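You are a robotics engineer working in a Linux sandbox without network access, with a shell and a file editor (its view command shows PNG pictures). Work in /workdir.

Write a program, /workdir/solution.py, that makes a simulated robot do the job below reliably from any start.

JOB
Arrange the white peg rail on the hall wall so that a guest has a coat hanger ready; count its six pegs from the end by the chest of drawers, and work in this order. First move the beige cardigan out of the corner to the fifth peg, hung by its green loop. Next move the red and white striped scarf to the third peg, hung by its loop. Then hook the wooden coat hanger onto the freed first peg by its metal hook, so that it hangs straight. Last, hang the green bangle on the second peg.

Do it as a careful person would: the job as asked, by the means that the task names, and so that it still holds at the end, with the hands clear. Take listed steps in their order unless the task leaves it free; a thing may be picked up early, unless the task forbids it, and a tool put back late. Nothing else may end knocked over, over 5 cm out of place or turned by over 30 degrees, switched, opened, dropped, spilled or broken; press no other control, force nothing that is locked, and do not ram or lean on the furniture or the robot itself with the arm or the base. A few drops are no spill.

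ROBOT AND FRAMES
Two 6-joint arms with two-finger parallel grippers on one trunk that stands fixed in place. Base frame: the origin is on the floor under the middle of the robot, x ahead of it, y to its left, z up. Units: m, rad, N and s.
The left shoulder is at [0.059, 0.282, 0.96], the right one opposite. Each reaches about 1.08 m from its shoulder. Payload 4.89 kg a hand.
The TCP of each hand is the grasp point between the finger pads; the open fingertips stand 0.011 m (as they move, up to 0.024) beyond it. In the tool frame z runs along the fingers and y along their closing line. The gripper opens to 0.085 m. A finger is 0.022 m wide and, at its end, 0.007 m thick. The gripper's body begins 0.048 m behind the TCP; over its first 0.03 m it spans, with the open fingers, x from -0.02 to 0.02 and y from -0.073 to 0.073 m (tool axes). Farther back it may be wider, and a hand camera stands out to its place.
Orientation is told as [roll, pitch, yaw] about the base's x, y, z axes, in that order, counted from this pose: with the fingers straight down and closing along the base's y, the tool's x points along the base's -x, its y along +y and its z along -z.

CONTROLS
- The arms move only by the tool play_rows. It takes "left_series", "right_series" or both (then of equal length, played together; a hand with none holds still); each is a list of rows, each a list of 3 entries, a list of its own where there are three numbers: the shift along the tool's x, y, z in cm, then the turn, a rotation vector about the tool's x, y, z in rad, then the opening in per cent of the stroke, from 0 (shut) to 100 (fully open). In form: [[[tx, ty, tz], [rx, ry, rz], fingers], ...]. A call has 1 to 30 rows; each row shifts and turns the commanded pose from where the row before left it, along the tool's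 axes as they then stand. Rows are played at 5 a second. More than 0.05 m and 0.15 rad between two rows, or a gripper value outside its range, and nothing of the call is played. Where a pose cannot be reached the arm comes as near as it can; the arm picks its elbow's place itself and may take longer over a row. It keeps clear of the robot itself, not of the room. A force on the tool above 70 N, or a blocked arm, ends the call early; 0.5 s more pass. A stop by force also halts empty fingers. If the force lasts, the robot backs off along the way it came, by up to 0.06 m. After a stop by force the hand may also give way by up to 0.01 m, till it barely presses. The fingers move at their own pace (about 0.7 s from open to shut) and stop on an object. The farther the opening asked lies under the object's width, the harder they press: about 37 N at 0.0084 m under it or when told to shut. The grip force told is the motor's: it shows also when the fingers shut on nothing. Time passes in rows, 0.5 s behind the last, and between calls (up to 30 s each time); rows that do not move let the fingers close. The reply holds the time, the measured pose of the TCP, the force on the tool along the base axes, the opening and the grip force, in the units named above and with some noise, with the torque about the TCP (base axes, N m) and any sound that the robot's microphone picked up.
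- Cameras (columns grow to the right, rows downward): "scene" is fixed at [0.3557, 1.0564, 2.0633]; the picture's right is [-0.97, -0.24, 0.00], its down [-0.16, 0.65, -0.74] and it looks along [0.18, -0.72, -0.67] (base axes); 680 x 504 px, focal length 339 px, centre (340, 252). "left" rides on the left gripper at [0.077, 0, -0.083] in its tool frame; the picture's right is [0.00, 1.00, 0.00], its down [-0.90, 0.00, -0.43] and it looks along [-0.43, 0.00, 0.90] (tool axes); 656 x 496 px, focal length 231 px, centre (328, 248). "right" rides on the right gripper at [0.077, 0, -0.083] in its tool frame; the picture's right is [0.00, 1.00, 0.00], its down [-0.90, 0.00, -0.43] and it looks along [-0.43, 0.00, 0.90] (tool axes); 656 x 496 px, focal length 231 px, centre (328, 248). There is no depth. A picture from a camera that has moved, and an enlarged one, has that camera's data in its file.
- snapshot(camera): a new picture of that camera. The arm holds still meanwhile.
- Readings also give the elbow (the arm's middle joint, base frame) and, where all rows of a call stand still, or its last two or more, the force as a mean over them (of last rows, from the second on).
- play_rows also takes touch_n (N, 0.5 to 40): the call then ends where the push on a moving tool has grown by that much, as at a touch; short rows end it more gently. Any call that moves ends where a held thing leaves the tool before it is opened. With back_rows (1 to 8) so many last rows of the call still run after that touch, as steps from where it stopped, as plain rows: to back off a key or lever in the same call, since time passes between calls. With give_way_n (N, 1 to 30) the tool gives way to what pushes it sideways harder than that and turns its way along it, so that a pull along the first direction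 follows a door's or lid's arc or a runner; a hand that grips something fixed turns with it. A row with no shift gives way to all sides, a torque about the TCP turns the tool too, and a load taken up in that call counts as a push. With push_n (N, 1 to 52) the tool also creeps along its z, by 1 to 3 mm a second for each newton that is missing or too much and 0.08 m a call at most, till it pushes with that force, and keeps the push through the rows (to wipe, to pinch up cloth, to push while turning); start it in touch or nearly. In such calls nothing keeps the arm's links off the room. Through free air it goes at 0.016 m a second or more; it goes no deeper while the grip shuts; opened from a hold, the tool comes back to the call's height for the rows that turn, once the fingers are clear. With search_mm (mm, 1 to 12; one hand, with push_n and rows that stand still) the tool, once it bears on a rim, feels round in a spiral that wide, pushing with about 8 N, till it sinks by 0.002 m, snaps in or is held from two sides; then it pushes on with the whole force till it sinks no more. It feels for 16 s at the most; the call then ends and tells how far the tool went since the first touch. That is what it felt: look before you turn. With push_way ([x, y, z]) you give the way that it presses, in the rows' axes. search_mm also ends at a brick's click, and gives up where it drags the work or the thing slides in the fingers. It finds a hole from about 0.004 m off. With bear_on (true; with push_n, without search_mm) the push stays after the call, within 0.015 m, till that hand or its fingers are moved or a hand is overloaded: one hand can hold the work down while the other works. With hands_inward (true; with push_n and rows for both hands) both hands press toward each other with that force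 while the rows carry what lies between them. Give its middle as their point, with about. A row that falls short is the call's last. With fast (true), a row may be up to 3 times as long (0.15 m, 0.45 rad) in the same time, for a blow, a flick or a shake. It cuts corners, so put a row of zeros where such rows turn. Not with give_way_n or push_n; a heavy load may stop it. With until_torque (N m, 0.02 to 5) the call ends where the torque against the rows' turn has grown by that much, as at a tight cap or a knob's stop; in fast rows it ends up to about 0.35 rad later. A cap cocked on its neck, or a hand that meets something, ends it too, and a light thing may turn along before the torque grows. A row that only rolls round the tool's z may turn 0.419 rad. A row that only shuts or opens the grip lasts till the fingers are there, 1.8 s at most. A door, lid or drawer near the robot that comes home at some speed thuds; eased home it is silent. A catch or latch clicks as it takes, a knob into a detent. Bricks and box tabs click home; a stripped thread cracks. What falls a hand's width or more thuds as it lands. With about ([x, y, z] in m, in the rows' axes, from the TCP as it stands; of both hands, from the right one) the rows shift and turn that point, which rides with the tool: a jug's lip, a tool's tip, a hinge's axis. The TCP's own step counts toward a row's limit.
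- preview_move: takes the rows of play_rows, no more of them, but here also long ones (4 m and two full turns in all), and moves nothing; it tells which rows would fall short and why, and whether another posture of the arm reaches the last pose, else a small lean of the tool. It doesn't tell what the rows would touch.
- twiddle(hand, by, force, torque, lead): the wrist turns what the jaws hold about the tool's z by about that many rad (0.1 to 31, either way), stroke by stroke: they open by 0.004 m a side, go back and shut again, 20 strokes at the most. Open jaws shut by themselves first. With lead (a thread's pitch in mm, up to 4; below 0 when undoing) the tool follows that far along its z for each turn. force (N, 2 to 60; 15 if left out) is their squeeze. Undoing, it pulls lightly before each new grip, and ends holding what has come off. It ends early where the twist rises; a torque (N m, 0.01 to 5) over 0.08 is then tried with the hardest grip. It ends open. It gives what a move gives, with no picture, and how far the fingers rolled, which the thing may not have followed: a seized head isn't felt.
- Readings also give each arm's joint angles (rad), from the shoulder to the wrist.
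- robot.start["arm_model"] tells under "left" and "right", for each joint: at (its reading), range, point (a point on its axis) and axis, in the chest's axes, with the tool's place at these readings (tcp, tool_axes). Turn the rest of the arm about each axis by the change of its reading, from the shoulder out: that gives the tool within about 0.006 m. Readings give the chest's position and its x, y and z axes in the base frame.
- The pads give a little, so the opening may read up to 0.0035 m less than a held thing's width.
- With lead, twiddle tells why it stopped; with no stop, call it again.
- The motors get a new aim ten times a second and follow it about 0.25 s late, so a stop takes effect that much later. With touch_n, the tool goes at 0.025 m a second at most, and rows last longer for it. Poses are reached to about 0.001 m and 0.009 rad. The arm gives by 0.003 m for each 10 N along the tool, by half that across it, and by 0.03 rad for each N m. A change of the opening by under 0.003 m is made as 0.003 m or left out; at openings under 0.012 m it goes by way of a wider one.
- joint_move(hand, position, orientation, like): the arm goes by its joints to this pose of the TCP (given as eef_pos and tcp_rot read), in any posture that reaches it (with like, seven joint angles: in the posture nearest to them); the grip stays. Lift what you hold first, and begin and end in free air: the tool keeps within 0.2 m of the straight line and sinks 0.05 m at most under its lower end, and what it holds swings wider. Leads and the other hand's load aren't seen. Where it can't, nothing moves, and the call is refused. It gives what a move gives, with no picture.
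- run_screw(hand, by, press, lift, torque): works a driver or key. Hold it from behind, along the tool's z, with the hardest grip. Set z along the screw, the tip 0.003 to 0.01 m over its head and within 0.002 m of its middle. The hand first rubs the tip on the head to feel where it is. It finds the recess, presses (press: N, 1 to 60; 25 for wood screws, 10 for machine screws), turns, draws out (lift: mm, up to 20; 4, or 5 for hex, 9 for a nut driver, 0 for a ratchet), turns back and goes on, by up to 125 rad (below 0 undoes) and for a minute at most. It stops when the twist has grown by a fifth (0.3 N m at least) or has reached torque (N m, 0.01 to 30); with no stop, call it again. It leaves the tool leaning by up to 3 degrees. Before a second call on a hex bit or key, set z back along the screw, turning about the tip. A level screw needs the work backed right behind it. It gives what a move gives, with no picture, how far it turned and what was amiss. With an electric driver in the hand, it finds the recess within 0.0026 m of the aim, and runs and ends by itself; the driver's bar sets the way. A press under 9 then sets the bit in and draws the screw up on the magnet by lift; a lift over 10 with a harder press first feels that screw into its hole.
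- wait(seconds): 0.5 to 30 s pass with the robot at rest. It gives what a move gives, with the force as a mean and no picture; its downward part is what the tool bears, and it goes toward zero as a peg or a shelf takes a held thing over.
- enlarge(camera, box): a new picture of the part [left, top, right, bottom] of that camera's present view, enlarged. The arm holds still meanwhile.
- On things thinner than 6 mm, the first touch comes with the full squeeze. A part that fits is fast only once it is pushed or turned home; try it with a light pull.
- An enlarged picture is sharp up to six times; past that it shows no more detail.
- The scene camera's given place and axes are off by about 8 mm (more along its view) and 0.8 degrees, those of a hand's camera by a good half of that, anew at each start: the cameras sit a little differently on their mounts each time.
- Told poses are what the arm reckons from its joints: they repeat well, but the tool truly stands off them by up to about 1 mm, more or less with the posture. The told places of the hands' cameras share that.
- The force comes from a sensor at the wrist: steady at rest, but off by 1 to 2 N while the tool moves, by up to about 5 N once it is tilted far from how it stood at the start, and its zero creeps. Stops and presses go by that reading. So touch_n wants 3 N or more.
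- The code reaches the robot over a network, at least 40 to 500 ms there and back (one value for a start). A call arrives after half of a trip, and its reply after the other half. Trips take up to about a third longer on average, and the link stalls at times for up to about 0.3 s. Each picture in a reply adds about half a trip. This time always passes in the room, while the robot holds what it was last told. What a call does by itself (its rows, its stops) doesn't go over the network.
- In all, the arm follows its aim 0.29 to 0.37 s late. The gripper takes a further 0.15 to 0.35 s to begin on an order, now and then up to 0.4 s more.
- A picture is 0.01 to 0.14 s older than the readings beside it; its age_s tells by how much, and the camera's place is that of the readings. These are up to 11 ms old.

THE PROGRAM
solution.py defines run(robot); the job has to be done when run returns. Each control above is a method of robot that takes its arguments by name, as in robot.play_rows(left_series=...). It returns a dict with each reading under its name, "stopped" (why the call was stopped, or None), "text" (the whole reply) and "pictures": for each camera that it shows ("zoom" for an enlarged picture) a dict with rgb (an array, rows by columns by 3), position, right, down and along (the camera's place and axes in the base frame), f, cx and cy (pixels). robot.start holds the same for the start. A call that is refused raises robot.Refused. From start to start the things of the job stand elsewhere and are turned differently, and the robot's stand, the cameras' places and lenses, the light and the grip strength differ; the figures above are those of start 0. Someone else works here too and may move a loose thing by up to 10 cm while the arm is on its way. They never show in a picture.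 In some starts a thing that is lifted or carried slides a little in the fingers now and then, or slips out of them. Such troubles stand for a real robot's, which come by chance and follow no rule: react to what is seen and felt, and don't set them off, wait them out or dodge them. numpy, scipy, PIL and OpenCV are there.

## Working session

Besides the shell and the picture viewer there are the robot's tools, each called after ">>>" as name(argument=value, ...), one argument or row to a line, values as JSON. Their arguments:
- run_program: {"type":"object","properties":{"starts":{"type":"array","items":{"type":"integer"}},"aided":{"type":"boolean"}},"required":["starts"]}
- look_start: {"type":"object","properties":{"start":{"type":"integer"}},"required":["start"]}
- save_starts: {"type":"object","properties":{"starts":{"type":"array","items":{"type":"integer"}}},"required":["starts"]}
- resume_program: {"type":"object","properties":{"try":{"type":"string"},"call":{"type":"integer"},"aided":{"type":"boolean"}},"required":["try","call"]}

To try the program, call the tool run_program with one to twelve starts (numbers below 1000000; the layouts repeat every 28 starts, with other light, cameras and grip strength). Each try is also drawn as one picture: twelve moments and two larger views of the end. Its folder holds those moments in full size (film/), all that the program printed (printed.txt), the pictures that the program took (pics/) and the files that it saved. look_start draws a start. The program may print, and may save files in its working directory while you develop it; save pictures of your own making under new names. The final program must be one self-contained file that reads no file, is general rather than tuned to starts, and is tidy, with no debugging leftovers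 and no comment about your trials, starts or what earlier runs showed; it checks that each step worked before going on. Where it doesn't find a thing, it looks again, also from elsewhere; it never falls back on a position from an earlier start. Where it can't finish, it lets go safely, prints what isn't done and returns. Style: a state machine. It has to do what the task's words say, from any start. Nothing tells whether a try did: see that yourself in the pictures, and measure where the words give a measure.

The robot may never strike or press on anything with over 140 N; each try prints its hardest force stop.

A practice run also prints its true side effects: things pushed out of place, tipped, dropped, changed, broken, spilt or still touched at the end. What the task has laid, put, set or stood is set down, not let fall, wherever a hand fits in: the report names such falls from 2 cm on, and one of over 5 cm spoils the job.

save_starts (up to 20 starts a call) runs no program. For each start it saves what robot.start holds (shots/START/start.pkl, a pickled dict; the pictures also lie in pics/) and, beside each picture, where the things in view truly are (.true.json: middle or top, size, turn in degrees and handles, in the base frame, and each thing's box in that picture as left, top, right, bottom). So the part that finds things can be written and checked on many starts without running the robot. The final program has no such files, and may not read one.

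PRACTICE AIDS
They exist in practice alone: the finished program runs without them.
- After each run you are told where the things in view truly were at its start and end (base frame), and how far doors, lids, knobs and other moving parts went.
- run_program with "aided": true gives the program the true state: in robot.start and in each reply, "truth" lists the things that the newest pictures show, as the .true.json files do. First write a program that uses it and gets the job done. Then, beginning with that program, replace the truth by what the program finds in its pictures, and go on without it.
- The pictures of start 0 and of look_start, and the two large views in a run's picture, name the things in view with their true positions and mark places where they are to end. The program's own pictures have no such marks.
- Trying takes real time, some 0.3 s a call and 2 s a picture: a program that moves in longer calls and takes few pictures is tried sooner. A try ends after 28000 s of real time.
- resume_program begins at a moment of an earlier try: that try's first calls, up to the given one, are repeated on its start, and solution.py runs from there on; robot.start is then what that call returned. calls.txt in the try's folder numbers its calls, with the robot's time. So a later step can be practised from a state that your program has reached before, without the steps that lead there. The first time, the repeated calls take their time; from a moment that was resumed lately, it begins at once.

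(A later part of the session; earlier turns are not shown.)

View /workdir/pics/m_scene0.png

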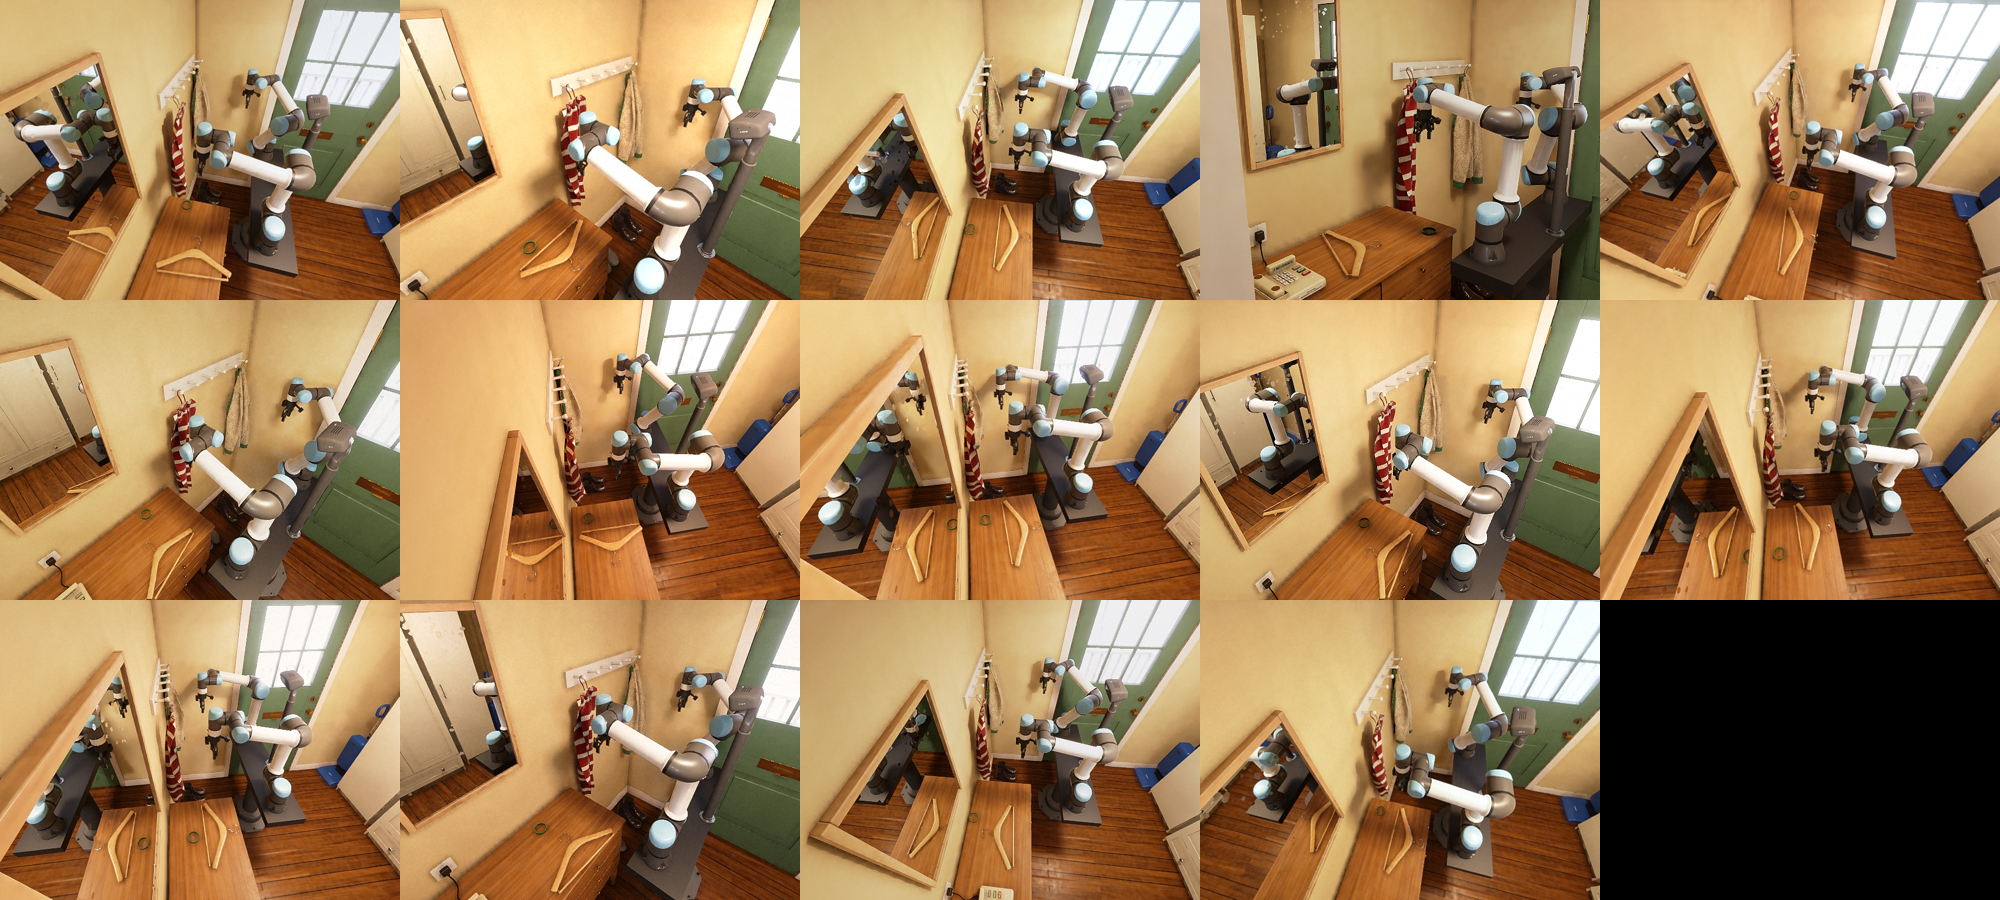

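View /workdir/pics/m_left1.png

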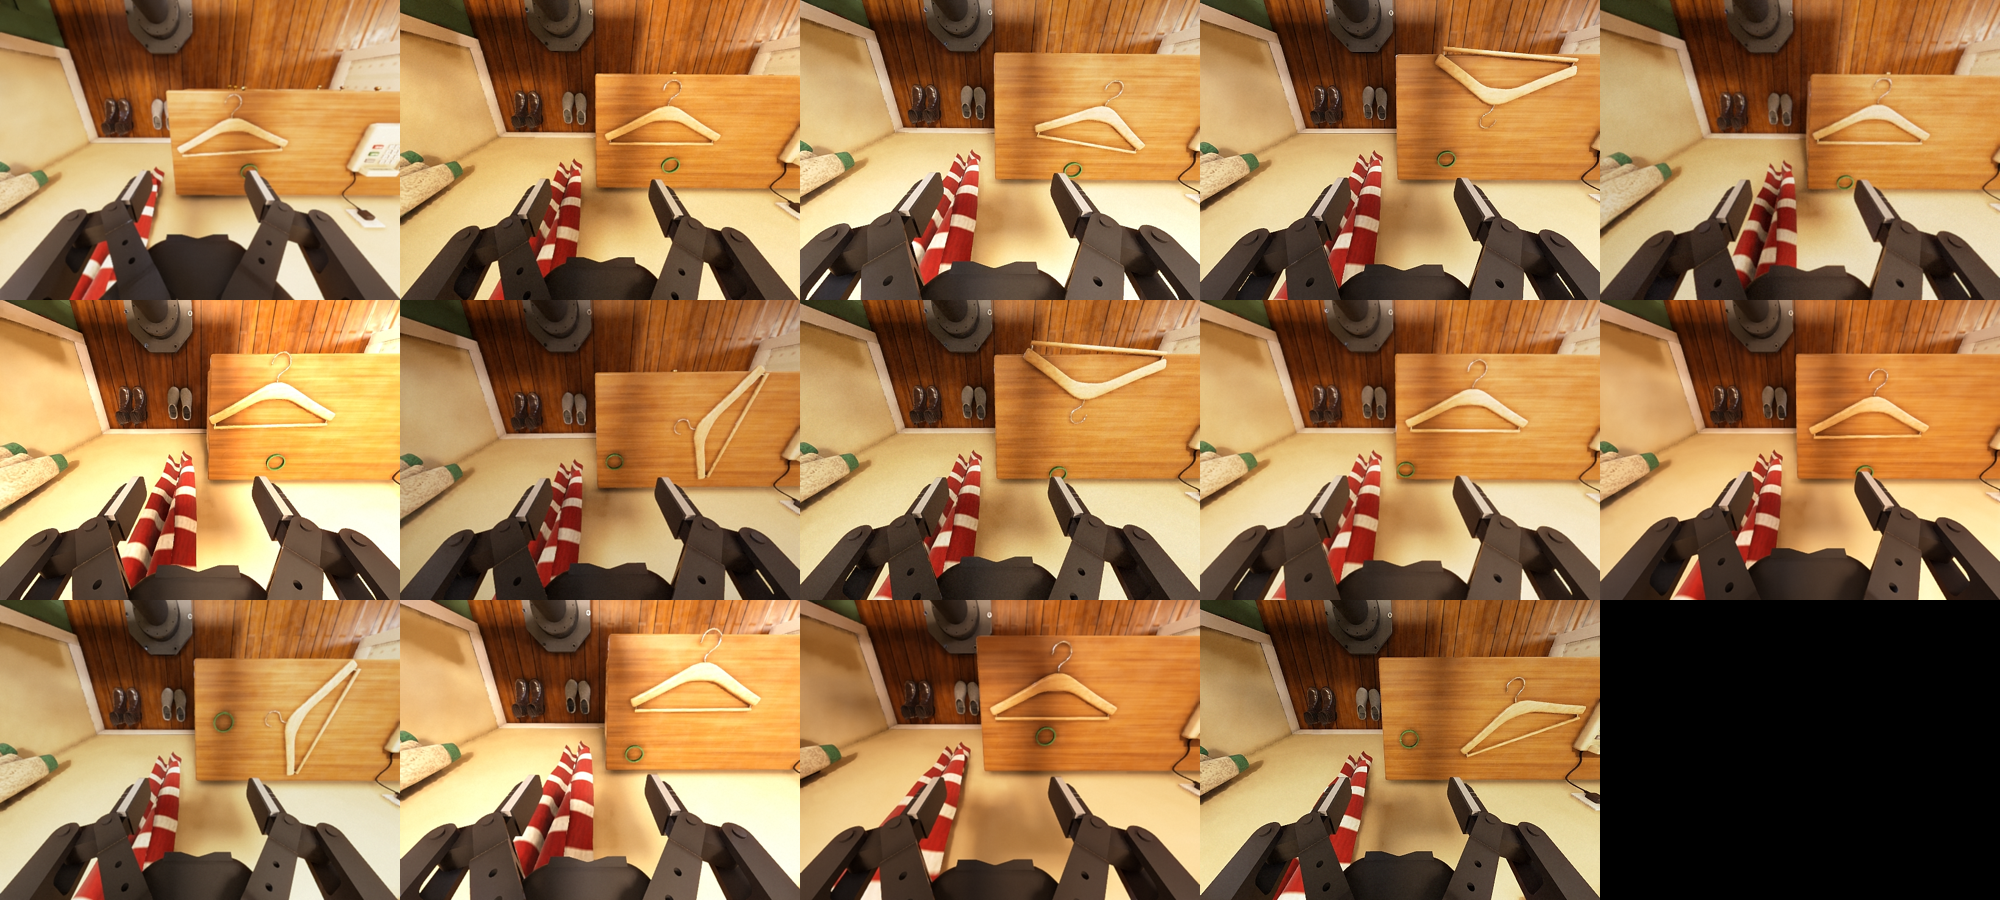

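```bash
cd /workdir; mkdir -p dev; cat > dev/lib0.py <<'E'
import numpy as np, cv2, pickle, time
from scipy.spatial.transform import Rotation as Rot
from PIL import Image
DOWN=np.diag([-1.,1.,-1.])
def rpy2R(a): return Rot.from_euler('xyz',a).as_matrix()@DOWN
def R2rpy(R): return Rot.from_matrix(R@DOWN.T).as_euler('xyz')
def rv(v): return Rot.from_rotvec(v).as_matrix()
def unit(v): v=np.asarray(v,float); return v/np.linalg.norm(v)
def frame(z,x):
    z=unit(z); x=np.asarray(x,float); x=unit(x-z*(x@z)); return np.column_stack([x,np.cross(z,x),z])
class Bot:
    def __init__(s,robot):
        s.r=robot; s.last=robot.start; s.g={h:100. if robot.start[h+'_gripper_force']<5 and robot.start[h+'_opening']>0.08 else (0. if robot.start[h+'_gripper_force']>5 else robot.start[h+'_opening']/0.00085) for h in('left','right')}; s.n=0
    def pose(s,h): return np.array(s.last[h+'_eef_pos']),rpy2R(s.last[h+'_tcp_rot'])
    def rows(s,h,wps,step=0.04,turn=0.13):
        p,R=s.pose(h); rows=[]
        for p1,R1 in wps:
            p1=np.asarray(p1,float)
            if R1 is None: R1=R
            w=Rot.from_matrix(R.T@R1).as_rotvec()
            n=max(1,int(np.ceil(max(np.linalg.norm(p1-p)/step,np.linalg.norm(w)/turn))))
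            d=(p1-p)/n
            for i in range(n):
                rows.append([(R.T@d*100).tolist(),(w/n).tolist(),s.g[h]]); R=R@rv(w/n)
            p=p1
        return rows
    def go(s,h,p,R=None,step=0.04,turn=0.13,**k): return s.path(h,[(p,R)],step,turn,**k)
    def path(s,h,wps,step=0.04,turn=0.13,**k):
        rows=s.rows(h,wps,step,turn)
        for i in range(0,len(rows),30):
            s.last=s.r.play_rows(**{h+'_series':rows[i:i+30]},**k)
            if s.last['stopped']: break
        s.show(h,wps[-1][0]); return s.last
    def show(s,h,t=None):
        L=s.last
        print(h,'t',L['time'],'aim',None if t is None else np.round(t,4),'at',L[h+'_eef_pos'],L[h+'_tcp_rot'],'F',L[h+'_force'],'M',L[h+'_moment'],'op',L[h+'_opening'],L[h+'_gripper_force'],'q',L[h+'_joint angles'],'el',L[h+'_elbow'],'STOP' if L['stopped'] else '',L['stopped'] or '',list(L.get('pictures',{})))
    def grip(s,h,g):
        s.g[h]=g; s.last=s.r.play_rows(**{h+'_series':[[[0,0,0],[0,0,0],g]]}); s.show(h)
    def wait(s,h,t):
        s.last=s.r.wait(seconds=t); s.show(h)
    def snap(s,c,name,box=None):
        r=s.r.snapshot(camera=c) if box is None else s.r.enlarge(camera=c,box=[int(b) for b in box])
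        P=r['pictures'][c if box is None else 'zoom']
        pickle.dump({'pic':P,'last':{k:v for k,v in s.last.items() if k!='pictures'},'truth':r.get('truth')},open(name+'.pkl','wb'))
        Image.fromarray(P['rgb']).save(name+'.png')
        s.reply=r
        return P
def proj(P,X):
    d=np.asarray(X)-P['position']; z=d@P['along']
    return np.stack([P['cx']+P['f']*(d@P['right'])/z,P['cy']+P['f']*(d@P['down'])/z],-1)
def zoombox(P,X,k):
    u,v=proj(P,X); H,W=P['rgb'].shape[:2]; w,h=W/k/2,H/k/2
    u=np.clip(u,w,W-w); v=np.clip(v,h,H-h)
    return [u-w,v-h,u+w,v+h]
def truth(r): return {t['name']:t for t in r['truth']}
E
cat > dev/e1.py <<'E'
def run(robot):
    b=Bot(robot); T=truth(robot.start)
    p1=np.array(T['left peg rail hook']['top'])
    peg=[p1+[0,-0.125*i,0] for i in range(6)]
    H=frame([1,0,0],[0,0,-1])
    b.path('left',[([0.45,0.25,1.35],None),(peg[0]+[-0.2,0,0],H)])
    print(b.last['text'])
    P=b.snap('left','l1'); print(b.reply['text']); print(b.reply.keys())
    Z=b.snap('left','l1z',zoombox(P,peg[0]+[0,0,-0.04],3)); print(b.reply['text']); print({k:v for k,v in Z.items() if k!='rgb'},Z['rgb'].shape)
    Z=b.snap('left','l1z2',zoombox(P,peg[2],5))
    R=frame([1,-1.2,0],[0,0,-1])
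    b.go('left',peg[0]+[-0.1,0.17,0],R)
    P=b.snap('left','l2'); b.snap('left','l2z',zoombox(P,peg[0]+[0,0,-0.04],3))
    b.path('right',[([0.4,-0.4,1.35],None),(peg[5]+[-0.2,0.03,0],H)])
    P=b.snap('right','r1'); b.snap('right','r1z',zoombox(P,peg[5]+[0,0,-0.04],3))
    R=frame([1,-0.8,0],[0,0,-1])
    b.go('right',peg[5]+[-0.1,0.15,0],R)
    P=b.snap('right','r2'); b.snap('right','r2z',zoombox(P,peg[5]+[0,0,-0.04],3))
    b.snap('scene','s')
E
cat dev/lib0.py dev/e1.py > solution.py
```

```text
(no output)
```

>>> run_program(
  starts=[1],
  aided=true,
)

```text
start 1: the program ran to its end; ended at 21 s after 14 calls; force stops 0; side effects: none; picture: runs/004_start1/film.png
truly, at the start (base frame, m): cardigan middle [0.751, -0.51, 1.118], turned 86.0 degrees; fifth peg rail hook top [0.796, -0.357, 1.563], turned -90.0 degrees; scarf middle [0.783, 0.132, 1.116], turned -90.0 degrees; third peg rail hook top [0.796, -0.107, 1.563], turned -90.0 degrees; wooden hanger middle [0.489, 0.52, 0.807], turned 90.0 degrees; left peg rail hook top [0.796, 0.143, 1.563], turned -90.0 degrees; bangle middle [0.667, 0.617, 0.806], turned -21.0 degrees; second peg rail hook top [0.796, 0.018, 1.563], turned -90.0 degrees
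truly, at the end (base frame, m): cardigan middle [0.751, -0.51, 1.118], turned 86.0 degrees; fifth peg rail hook top [0.796, -0.357, 1.563], turned -90.0 degrees; scarf middle [0.783, 0.132, 1.116], turned -90.0 degrees; third peg rail hook top [0.796, -0.107, 1.563], turned -90.0 degrees; wooden hanger middle [0.489, 0.52, 0.807], turned 90.0 degrees; left peg rail hook top [0.796, 0.143, 1.563], turned -90.0 degrees; bangle middle [0.667, 0.617, 0.806], turned -21.0 degrees; second peg rail hook top [0.796, 0.018, 1.563], turned -90.0 degrees
left t 4.2 aim [0.596 0.143 1.563] at [0.5953, 0.1432, 1.5635] [-1.366, -1.569, 1.367] F [-4.4, 1.5, 1.8] M [-0.06, 0.33, -0.15] op 0.0852 0.1 q [0.417, -0.009, 0.0, 1.377, 2.939, 1.988, 0.002] el [0.0539, 0.4151, 1.3852]   []
time: 4.2
left_eef_pos: [0.5953, 0.1432, 1.5635]
left_tcp_rot: [-1.366, -1.569, 1.367]
left_force: [-4.4, 1.5, 1.8]
left_moment: [-0.06, 0.33, -0.15]
left_opening: 0.0852
left_gripper_force: 0.1
left_joint angles: [0.417, -0.009, 0.0, 1.377, 2.939, 1.988, 0.002]
left_elbow: [0.0539, 0.4151, 1.3852]
right_eef_pos: [0.3242, -0.5187, 1.2299]
right_tcp_rot: [0.0, 0.0, 0.0]
right_force: [-0.2, 0.3, 0.4]
right_moment: [-0.04, -0.02, -0.01]
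right_opening: 0.0852
right_gripper_force: 0.0
right_joint angles: [-0.852, -0.532, 0.0, 1.723, 1.19, 1.571, -0.852]
right_elbow: [-0.0772, -0.2531, 1.326]
left joints allow a turn about the tool's z of: [2.967, -2.967]
chest position: [-0.0, -0.0001, 0.9601]
chest axes: [[1.0, 0.0, 0.0], [0.0, 1.0, 0.0], [0.0, 0.0, 1.0]]
taken
dict_keys(['stopped', 'text', 'taken', 'truth', 'pictures'])
3.01 times; it has an f, cx and cy of its own
{'position': array([0.5129, 0.1438, 1.4872]), 'right': array([ 5.e-04,  1.e+00, -3.e-03]), 'down': array([-0.4319,  0.0028,  0.9019]), 'along': array([9.019e-01, 8.000e-04, 4.319e-01]), 'f': 694.1, 'cx': 331.0, 'cy': 481.0, 'age_s': 0.045} (496, 656, 3)
left t 8.9 aim [0.696 0.313 1.563] at [0.6966, 0.3132, 1.563] [0.679, -1.571, -1.555] F [-1.9, 1.2, 0.7] M [0.11, 0.15, 0.14] op 0.0852 0.0 q [-0.442, 0.206, 0.0, 1.141, 2.913, 0.253, -0.005] el [0.1421, 0.4511, 1.3759]   []
right t 14.8 aim [ 0.596 -0.452  1.563] at [0.5956, -0.4519, 1.5631] [-0.497, -1.564, 0.494] F [0.3, 0.8, -2.3] M [0.04, -0.34, -0.02] op 0.0852 0.1 q [-0.578, -0.281, 0.0, 1.604, 2.887, 0.997, -0.007] el [-0.0351, -0.35, 1.368]   []
right t 18.6 aim [ 0.696 -0.332  1.563] at [0.6958, -0.3319, 1.5634] [1.885, -1.566, -2.555] F [-0.5, 1.3, -3.3] M [-0.2, -0.41, -0.02] op 0.0852 0.0 q [0.222, 0.253, 0.0, 1.082, 2.908, 2.463, 0.003] el [0.1619, -0.3901, 1.3708]   []
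```

```bash
cd /workdir; ls runs/004_start1 runs/004_start1/*/; cat > dev/mont.py <<'E'
import sys
from PIL import Image
out=sys.argv[1]; cols=int(sys.argv[2]); w=int(sys.argv[3]); fs=sys.argv[4:]
h=int(w*496/656); rows=(len(fs)+cols-1)//cols
W=Image.new('RGB',(cols*w,rows*h))
for i,f in enumerate(fs): W.paste(Image.open(f).convert('RGB').resize((w,h),Image.LANCZOS),((i%cols)*w,(i//cols)*h))
W.save(out)
E
cd runs/004_start1; python3 ../../dev/mont.py ../../pics/a.png 3 656 l1.png l1z.png l1z2.png l2.png l2z.png r1.png r1z.png r2.png r2z.png
```

```text
runs/004_start1:
calls.txt
film
film.png
l1.pkl
l1.png
l1z.pkl
l1z.png
l1z2.pkl
l1z2.png
l2.pkl
l2.png
l2z.pkl
l2z.png
pics
printed.txt
r1.pkl
r1.png
r1z.pkl
r1z.png
r2.pkl
r2.png
r2z.pkl
r2z.png
s.pkl
s.png
solution.py

runs/004_start1/film/:
00_0s.png
01_0s.png
02_5s.png
03_5s.png
04_5s.png
05_15s.png
06_15s.png
07_20s.png
08_20s.png
09_20s.png
10_21s.png
11_21s.png

runs/004_start1/pics/:
000_left.json
000_left.png
000_right.json
000_right.png
000_scene.json
000_scene.png
002_left.json
002_left.png
003_zoom.json
003_zoom.png
005_zoom.json
005_zoom.png
007_left.json
007_left.png
008_zoom.json
008_zoom.png
011_right.json
011_right.png
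012_zoom.json
012_zoom.png
014_right.json
014_right.png
015_zoom.json
015_zoom.png
016_scene.json
016_scene.png
```

View /workdir/pics/a.png

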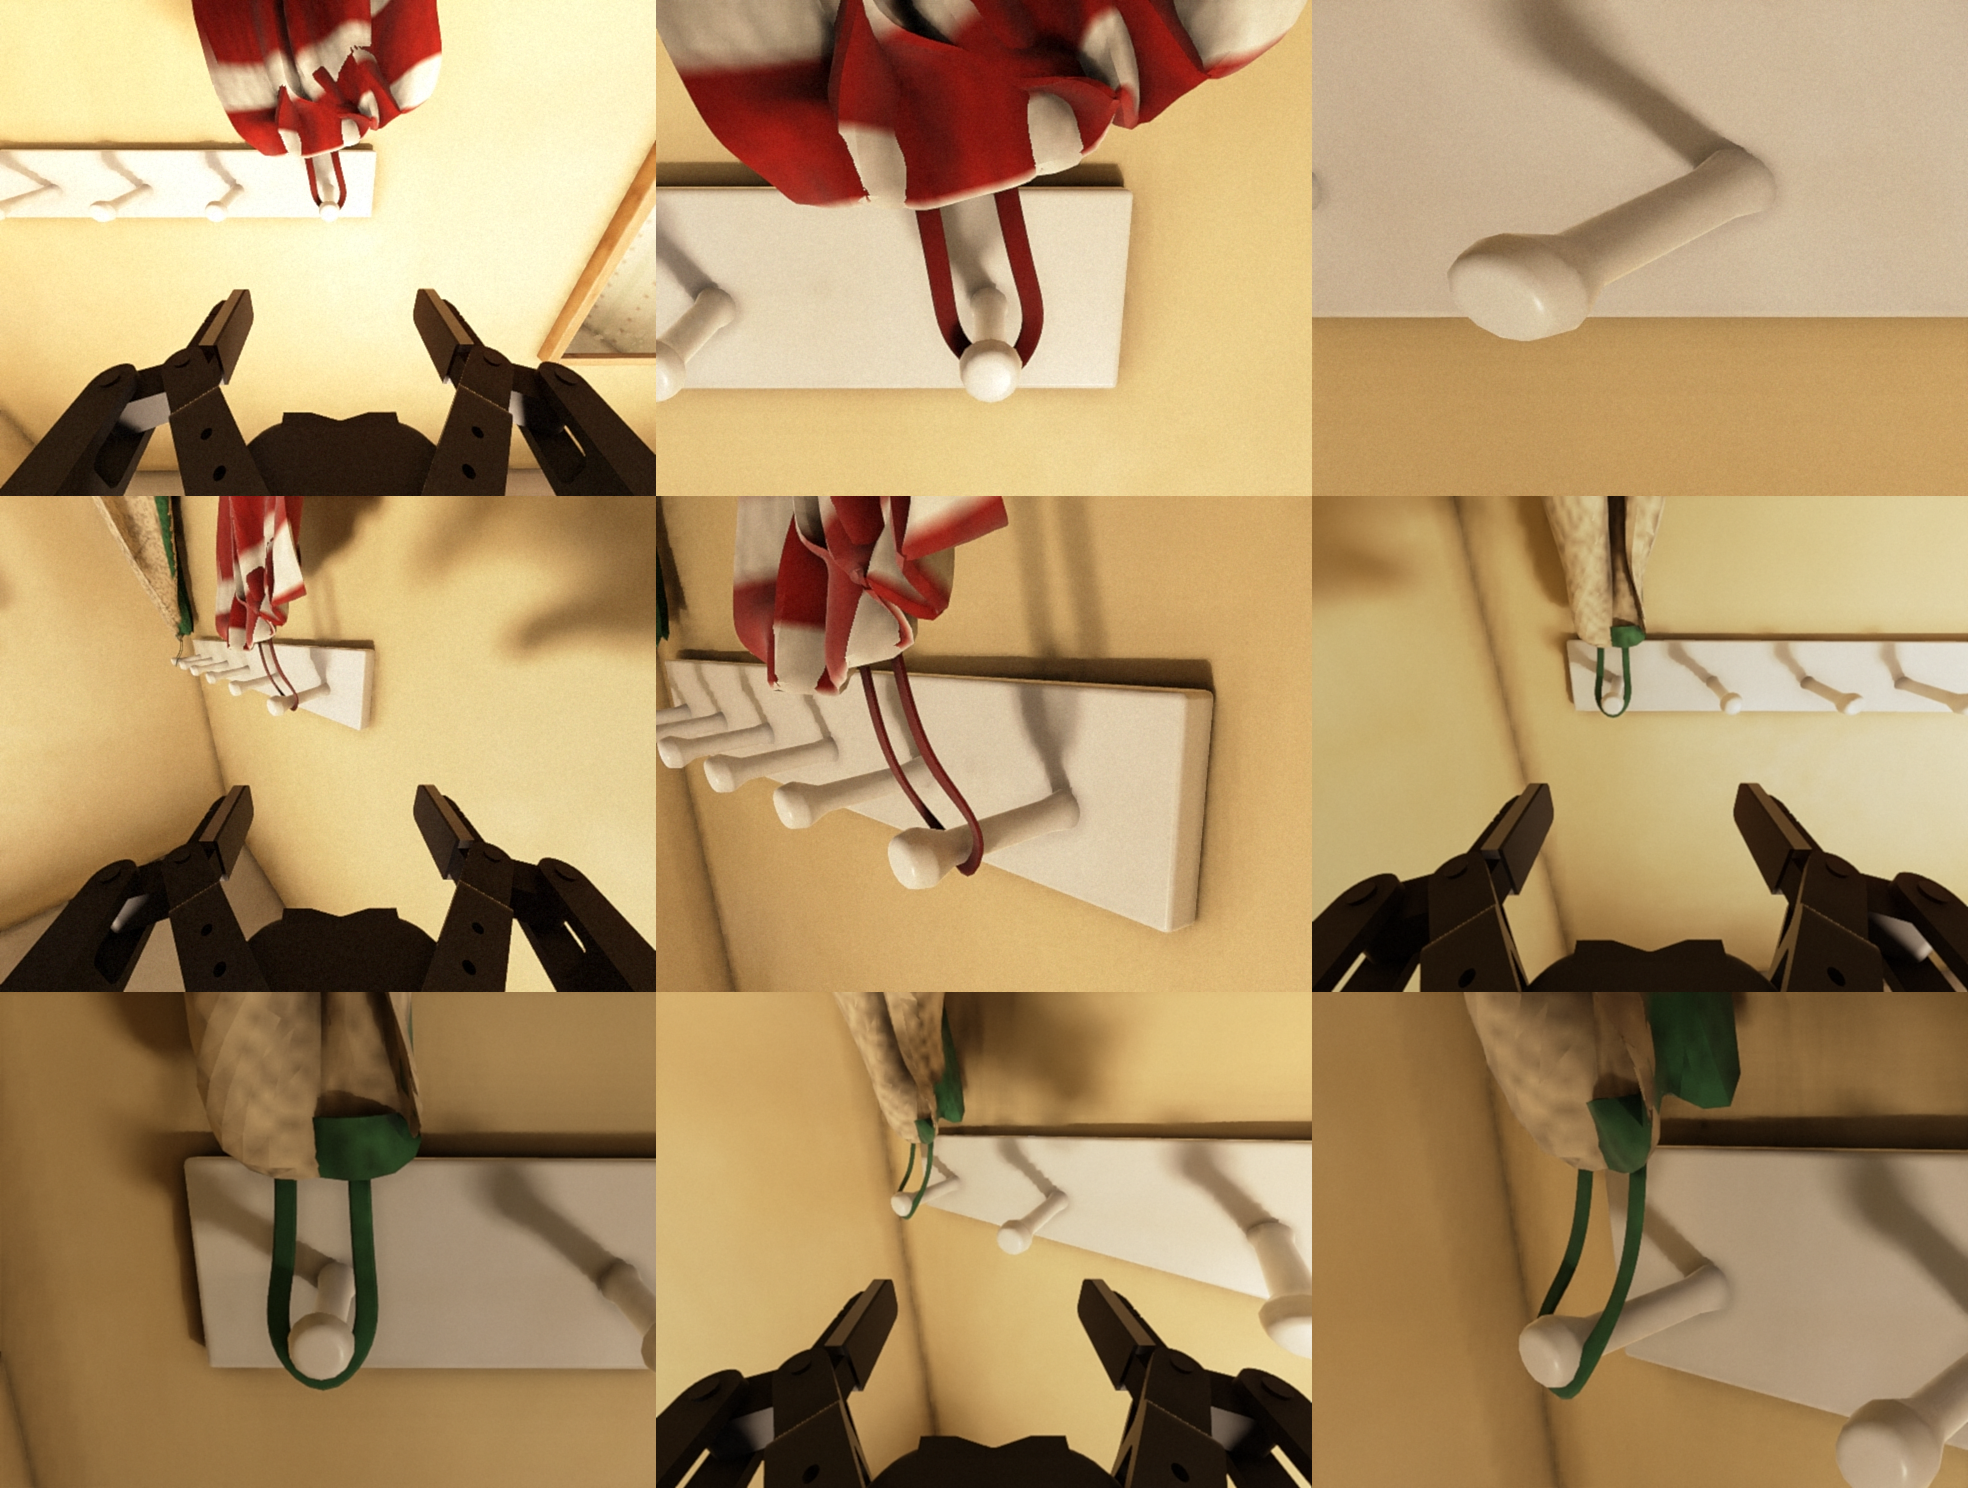

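```bash
cd /workdir; cat > dev/e2.py <<'E'
def run(robot):
    b=Bot(robot); T=truth(robot.start)
    p1=np.array(T['left peg rail hook']['top'])
    peg=[p1+[0,-0.125*i,0] for i in range(6)]
    c=np.array([p1[0]-0.22,p1[1]+0.35,1.08])
    k=0
    for d,a in [([0,0,0],[0,0,0]),([0,0.05,-0.05],[0.3,0.2,0.8]),([-0.03,-0.05,0],[-0.3,0,1.5]),([0,0.1,0.05],[0,-0.3,-0.8]),([-0.05,0,-0.08],[0.2,0.1,-1.6]),([0,0.1,-0.05],[0,0.3,-2.6])]:
        b.go('left',c+d,rpy2R(a)); b.wait('left',0.5); b.snap('left',f'cl{k}'); k+=1
    b.go('left',c+[0,0,0.1],rpy2R([0,0,-0.5]))
    H=frame([1,0,0],[0,0,-1])
    b.path('left',[([0.45,0.35,1.35],None),(peg[0]+[-0.2,0,0.1],H)])
    b.wait('left',0.5);P=b.snap('left','fl'); b.snap('left','flz',[164,248,492,496])
    k=0
    for d,z in [([-0.1,0,0.03],[1,0,-0.2]),([-0.06,0.08,0.03],[1,-1.1,-0.2]),([-0.02,-0.07,0.06],[1,1.4,-0.4])]:
        b.path('left',[(peg[0]+[-0.13,d[1],0.06],frame(z,[0,0,-1])),(peg[0]+d,None)]); b.wait('left',0.5)
        P=b.snap('left',f'pl{k}'); b.snap('left',f'plz{k}',zoombox(P,peg[0]+[0,0,-0.04],2.2)); k+=1
    b.path('left',[(peg[0]+[-0.2,0,0.1],H),(peg[0]+[-0.25,0.2,0.1],H)])
    b.path('right',[([0.4,-0.4,1.35],None),(peg[4]+[-0.2,0,0.1],H)])
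    b.wait('right',0.5);P=b.snap('right','fr'); b.snap('right','frz',[164,248,492,496])
    k=0
    for d,z in [([-0.1,0,0.03],[1,0,-0.2]),([-0.03,0.06,0.06],[1,-1.4,-0.4]),([-0.07,-0.03,0.03],[1,0.4,-0.2])]:
        b.path('right',[(peg[5]+[-0.13,d[1],0.06],frame(z,[0,0,-1])),(peg[5]+d,None)]); b.wait('right',0.5)
        P=b.snap('right',f'pr{k}'); b.snap('right',f'prz{k}',zoombox(P,peg[5]+[0,0,-0.04],2.2)); k+=1
    b.go('right',peg[4]+[-0.25,0,0.1],H)
    c=np.array([0.5,-0.25,1.1]); k=0
    b.go('right',c+[0,0,0.2],rpy2R([0,0,0]))
    for d,a in [([0,0,0],[0,0,0]),([0,0.15,-0.05],[0.5,0.0,0.8]),([-0.03,0.25,0],[0,-0.3,1.5]),([0,0.3,0.05],[0.3,0.1,-0.6]),([0,0.35,-0.08],[0.3,0.1,0])]:
        b.go('right',c+d,rpy2R(a)); b.wait('right',0.5); b.snap('right',f'cr{k}'); k+=1
E
cat dev/lib0.py dev/e2.py > solution.py
```

```text
(no output)
```

>>> run_program(
  starts=[1,2],
  aided=true,
)

```text
start 1: the program ran to its end; ended at 115 s after 69 calls; force stops 0; side effects: none; picture: runs/005_start1/film.png
truly, at the start (base frame, m): cardigan middle [0.751, -0.51, 1.118], turned 86.0 degrees; fifth peg rail hook top [0.796, -0.357, 1.563], turned -90.0 degrees; scarf middle [0.783, 0.132, 1.116], turned -90.0 degrees; third peg rail hook top [0.796, -0.107, 1.563], turned -90.0 degrees; wooden hanger middle [0.489, 0.52, 0.807], turned 90.0 degrees; left peg rail hook top [0.796, 0.143, 1.563], turned -90.0 degrees; bangle middle [0.667, 0.617, 0.806], turned -21.0 degrees; second peg rail hook top [0.796, 0.018, 1.563], turned -90.0 degrees
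truly, at the end (base frame, m): cardigan middle [0.751, -0.51, 1.118], turned 86.0 degrees; fifth peg rail hook top [0.796, -0.357, 1.563], turned -90.0 degrees; scarf middle [0.783, 0.132, 1.116], turned -90.0 degrees; third peg rail hook top [0.796, -0.107, 1.563], turned -90.0 degrees; wooden hanger middle [0.489, 0.52, 0.807], turned 90.0 degrees; left peg rail hook top [0.796, 0.143, 1.563], turned -90.0 degrees; bangle middle [0.667, 0.617, 0.806], turned -21.0 degrees; second peg rail hook top [0.796, 0.018, 1.563], turned -90.0 degrees
truly, parts that move: hall chest top right drawer slides from 0 (shut) to 320 (open) mm: 0 at the start, 0 to 0 on the way, 0 at the end
2 0.1 q [-0.307, -0.297, 0.0, 1.344, 2.618, 1.265, -0.002] el [-0.056, -0.3762, 1.366]   []
right t 90.3 aim [ 0.5  -0.25  1.3 ] at [0.4997, -0.2498, 1.3008] [0.0, 0.002, 0.0] F [-0.5, 0.2, 0.6] M [-0.03, -0.08, 0.03] op 0.0852 0.0 q [0.082, -0.014, 0.0, 1.171, 1.154, 1.571, 0.082] el [0.0529, -0.4141, 1.385]   []
right t 93.3 aim [ 0.5  -0.25  1.1 ] at [0.5006, -0.2494, 1.0994] [0.0, -0.003, 0.0] F [-0.3, 0.0, 0.5] M [0.0, -0.04, 0.01] op 0.0852 0.1 q [0.082, -0.089, 0.0, 1.768, 1.682, 1.573, 0.082] el [0.0218, -0.4158, 1.3832]   []
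right t 94.6 aim None at [0.5006, -0.2494, 1.0994] [0.0, -0.003, 0.0] F [-0.2, -0.2, 0.6] M [0.04, -0.04, 0.03] op 0.0852 0.0 q [0.082, -0.089, 0.0, 1.768, 1.681, 1.573, 0.082] el [0.0218, -0.4158, 1.3832]   []
right t 98.0 aim [ 0.5  -0.1   1.05] at [0.4993, -0.0994, 1.0505] [0.501, 0.004, 0.801] F [-0.4, -0.5, -0.3] M [0.06, -0.05, -0.05] op 0.0852 0.0 q [0.195, 0.194, 0.0, 1.593, 1.484, 1.168, -0.667] el [0.139, -0.3969, 1.3769]   []
right t 99.3 aim None at [0.4993, -0.0998, 1.0506] [0.499, 0.003, 0.8] F [-0.3, -0.6, -0.3] M [0.06, -0.04, -0.04] op 0.0852 0.0 q [0.195, 0.192, 0.0, 1.595, 1.484, 1.168, -0.665] el [0.138, -0.3969, 1.377]   []
right t 102.3 aim [0.47 0.   1.1 ] at [0.4706, -0.0002, 1.1006] [0.0, -0.305, 1.501] F [-0.2, -0.4, 0.1] M [0.03, -0.03, 0.0] op 0.0852 0.2 q [0.456, 0.075, 0.0, 1.669, 1.901, 1.309, -1.026] el [0.0859, -0.4001, 1.3842]   []
right t 103.6 aim None at [0.4702, -0.0001, 1.1005] [0.0, -0.305, 1.501] F [-0.5, -0.1, 0.3] M [-0.02, -0.07, -0.02] op 0.0852 0.0 q [0.456, 0.075, 0.0, 1.67, 1.902, 1.307, -1.026] el [0.0848, -0.4, 1.384]   []
right t 108.7 aim [0.5  0.05 1.15] at [0.5004, 0.05, 1.1496] [0.3, 0.096, -0.604] F [-0.5, -0.8, -0.1] M [0.09, -0.09, 0.0] op 0.0852 0.1 q [0.527, 0.173, 0.0, 1.456, 1.864, 1.36, 1.169] el [0.1201, -0.3771, 1.3791]   []
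right t 110.0 aim None at [0.5002, 0.0498, 1.1498] [0.302, 0.096, -0.6] F [-0.5, -0.6, -0.2] M [0.07, -0.08, -0.01] op 0.0852 0.1 q [0.527, 0.171, 0.0, 1.456, 1.864, 1.36, 1.168] el [0.119, -0.3771, 1.3789]   []
right t 112.6 aim [0.5  0.1  1.02] at [0.4995, 0.1002, 1.0193] [0.299, 0.103, -0.003] F [-0.4, -0.8, 0.6] M [0.07, -0.07, -0.02] op 0.0852 0.0 q [0.56, 0.377, 0.0, 1.487, 1.941, 1.265, 0.592] el [0.189, -0.3309, 1.3548]   []
right t 114.0 aim None at [0.4997, 0.1001, 1.0197] [0.299, 0.103, -0.005] F [-0.3, -0.5, 0.5] M [0.02, -0.05, -0.01] op 0.0852 0.0 q [0.56, 0.375, 0.0, 1.489, 1.943, 1.265, 0.593] el [0.1879, -0.331, 1.3551]   []

start 2: the program ran to its end; ended at 110 s after 69 calls; force stops 0; side effects: none; picture: runs/005_start2/film.png
truly, at the start (base frame, m): cardigan middle [0.751, -0.46, 1.118], turned 86.0 degrees; fifth peg rail hook top [0.796, -0.307, 1.563], turned -90.0 degrees; scarf middle [0.783, 0.182, 1.116], turned -90.0 degrees; third peg rail hook top [0.796, -0.057, 1.563], turned -90.0 degrees; wooden hanger middle [0.489, 0.57, 0.807], turned 90.0 degrees; left peg rail hook top [0.796, 0.193, 1.563], turned -90.0 degrees; bangle middle [0.791, 0.561, 0.806], turned 31.0 degrees; second peg rail hook top [0.796, 0.068, 1.563], turned -90.0 degrees
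truly, at the end (base frame, m): cardigan middle [0.751, -0.46, 1.118], turned 86.0 degrees; fifth peg rail hook top [0.796, -0.307, 1.563], turned -90.0 degrees; scarf middle [0.783, 0.182, 1.116], turned -90.0 degrees; third peg rail hook top [0.796, -0.057, 1.563], turned -90.0 degrees; wooden hanger middle [0.489, 0.57, 0.807], turned 90.0 degrees; left peg rail hook top [0.796, 0.193, 1.563], turned -90.0 degrees; bangle middle [0.791, 0.561, 0.806], turned 31.0 degrees; second peg rail hook top [0.796, 0.068, 1.563], turned -90.0 degrees
truly, parts that move: hall chest top right drawer slides from 0 (shut) to 320 (open) mm: 0 at the start, 0 to 0 on the way, 0 at the end
0.1 q [-0.089, -0.258, 0.0, 1.316, 2.625, 1.485, 0.003] el [-0.048, -0.4031, 1.3712]   []
right t 87.5 aim [ 0.5  -0.25  1.3 ] at [0.5005, -0.2505, 1.3002] [-0.002, -0.007, -0.002] F [-0.4, 1.3, -0.2] M [-0.16, -0.07, 0.01] op 0.0851 0.1 q [0.08, -0.019, 0.0, 1.18, 1.168, 1.573, 0.082] el [0.0509, -0.414, 1.3849]   []
right t 89.7 aim [ 0.5  -0.25  1.1 ] at [0.4996, -0.2497, 1.0999] [-0.002, 0.003, -0.002] F [0.0, 1.2, 0.6] M [-0.16, -0.01, 0.04] op 0.0851 0.0 q [0.082, -0.087, 0.0, 1.763, 1.674, 1.573, 0.084] el [0.022, -0.416, 1.3829]   []
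right t 90.9 aim None at [0.4997, -0.25, 1.0997] [-0.002, 0.001, -0.002] F [0.1, 1.2, 0.5] M [-0.16, 0.01, 0.03] op 0.0851 0.0 q [0.082, -0.087, 0.0, 1.765, 1.674, 1.573, 0.084] el [0.022, -0.416, 1.3829]   []
right t 94.2 aim [ 0.5  -0.1   1.05] at [0.4988, -0.0997, 1.0507] [0.504, 0.003, 0.803] F [-0.4, 1.0, -0.6] M [-0.08, -0.04, 0.04] op 0.0851 0.0 q [0.194, 0.194, 0.0, 1.593, 1.478, 1.164, -0.672] el [0.139, -0.3968, 1.3772]   []
right t 95.4 aim None at [0.4986, -0.0999, 1.0506] [0.504, 0.002, 0.803] F [-0.5, 0.3, -0.6] M [-0.01, -0.07, -0.01] op 0.0851 0.1 q [0.194, 0.192, 0.0, 1.595, 1.48, 1.164, -0.674] el [0.138, -0.3968, 1.377]   []
right t 98.4 aim [0.47 0.   1.1 ] at [0.47, -0.0005, 1.1003] [0.003, -0.298, 1.501] F [-0.7, 0.6, -0.1] M [-0.08, -0.1, -0.01] op 0.0851 0.1 q [0.457, 0.077, 0.0, 1.665, 1.892, 1.312, -1.026] el [0.0859, -0.3989, 1.3839]   []
right t 99.6 aim None at [0.4699, -0.0006, 1.1001] [0.003, -0.298, 1.501] F [-0.6, 0.2, -0.2] M [-0.02, -0.09, -0.01] op 0.0851 0.1 q [0.456, 0.077, 0.0, 1.665, 1.894, 1.311, -1.025] el [0.0859, -0.3989, 1.3839]   []
right t 104.6 aim [0.5  0.05 1.15] at [0.5005, 0.0503, 1.1502] [0.304, 0.101, -0.6] F [0.0, 0.7, -0.6] M [-0.07, -0.02, -0.01] op 0.0851 0.2 q [0.524, 0.173, 0.0, 1.456, 1.864, 1.353, 1.166] el [0.12, -0.377, 1.379]   []
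right t 105.8 aim None at [0.5005, 0.0503, 1.15] [0.304, 0.101, -0.599] F [0.1, 0.5, -0.6] M [-0.05, 0.0, 0.01] op 0.0851 0.0 q [0.524, 0.173, 0.0, 1.456, 1.864, 1.353, 1.164] el [0.12, -0.377, 1.379]   []
right t 108.3 aim [0.5  0.1  1.02] at [0.5, 0.0998, 1.0199] [0.298, 0.1, -0.003] F [-0.3, 0.7, -0.7] M [-0.06, -0.05, 0.03] op 0.0851 0.1 q [0.56, 0.375, 0.0, 1.491, 1.944, 1.267, 0.59] el [0.1883, -0.3311, 1.356]   []
right t 109.5 aim None at [0.5001, 0.0997, 1.0202] [0.298, 0.1, -0.005] F [-0.6, 0.5, -0.5] M [-0.05, -0.09, 0.01] op 0.0851 0.0 q [0.56, 0.374, 0.0, 1.491, 1.946, 1.267, 0.592] el [0.188, -0.3319, 1.3559]   []
```

```bash
cd /workdir; cd runs/005_start1; grep -c STOP printed.txt; python3 ../../dev/mont.py ../../pics/a.png 3 656 plz0.png plz1.png plz2.png prz0.png prz1.png prz2.png fl.png flz.png cl0.png
```

```text
1
```

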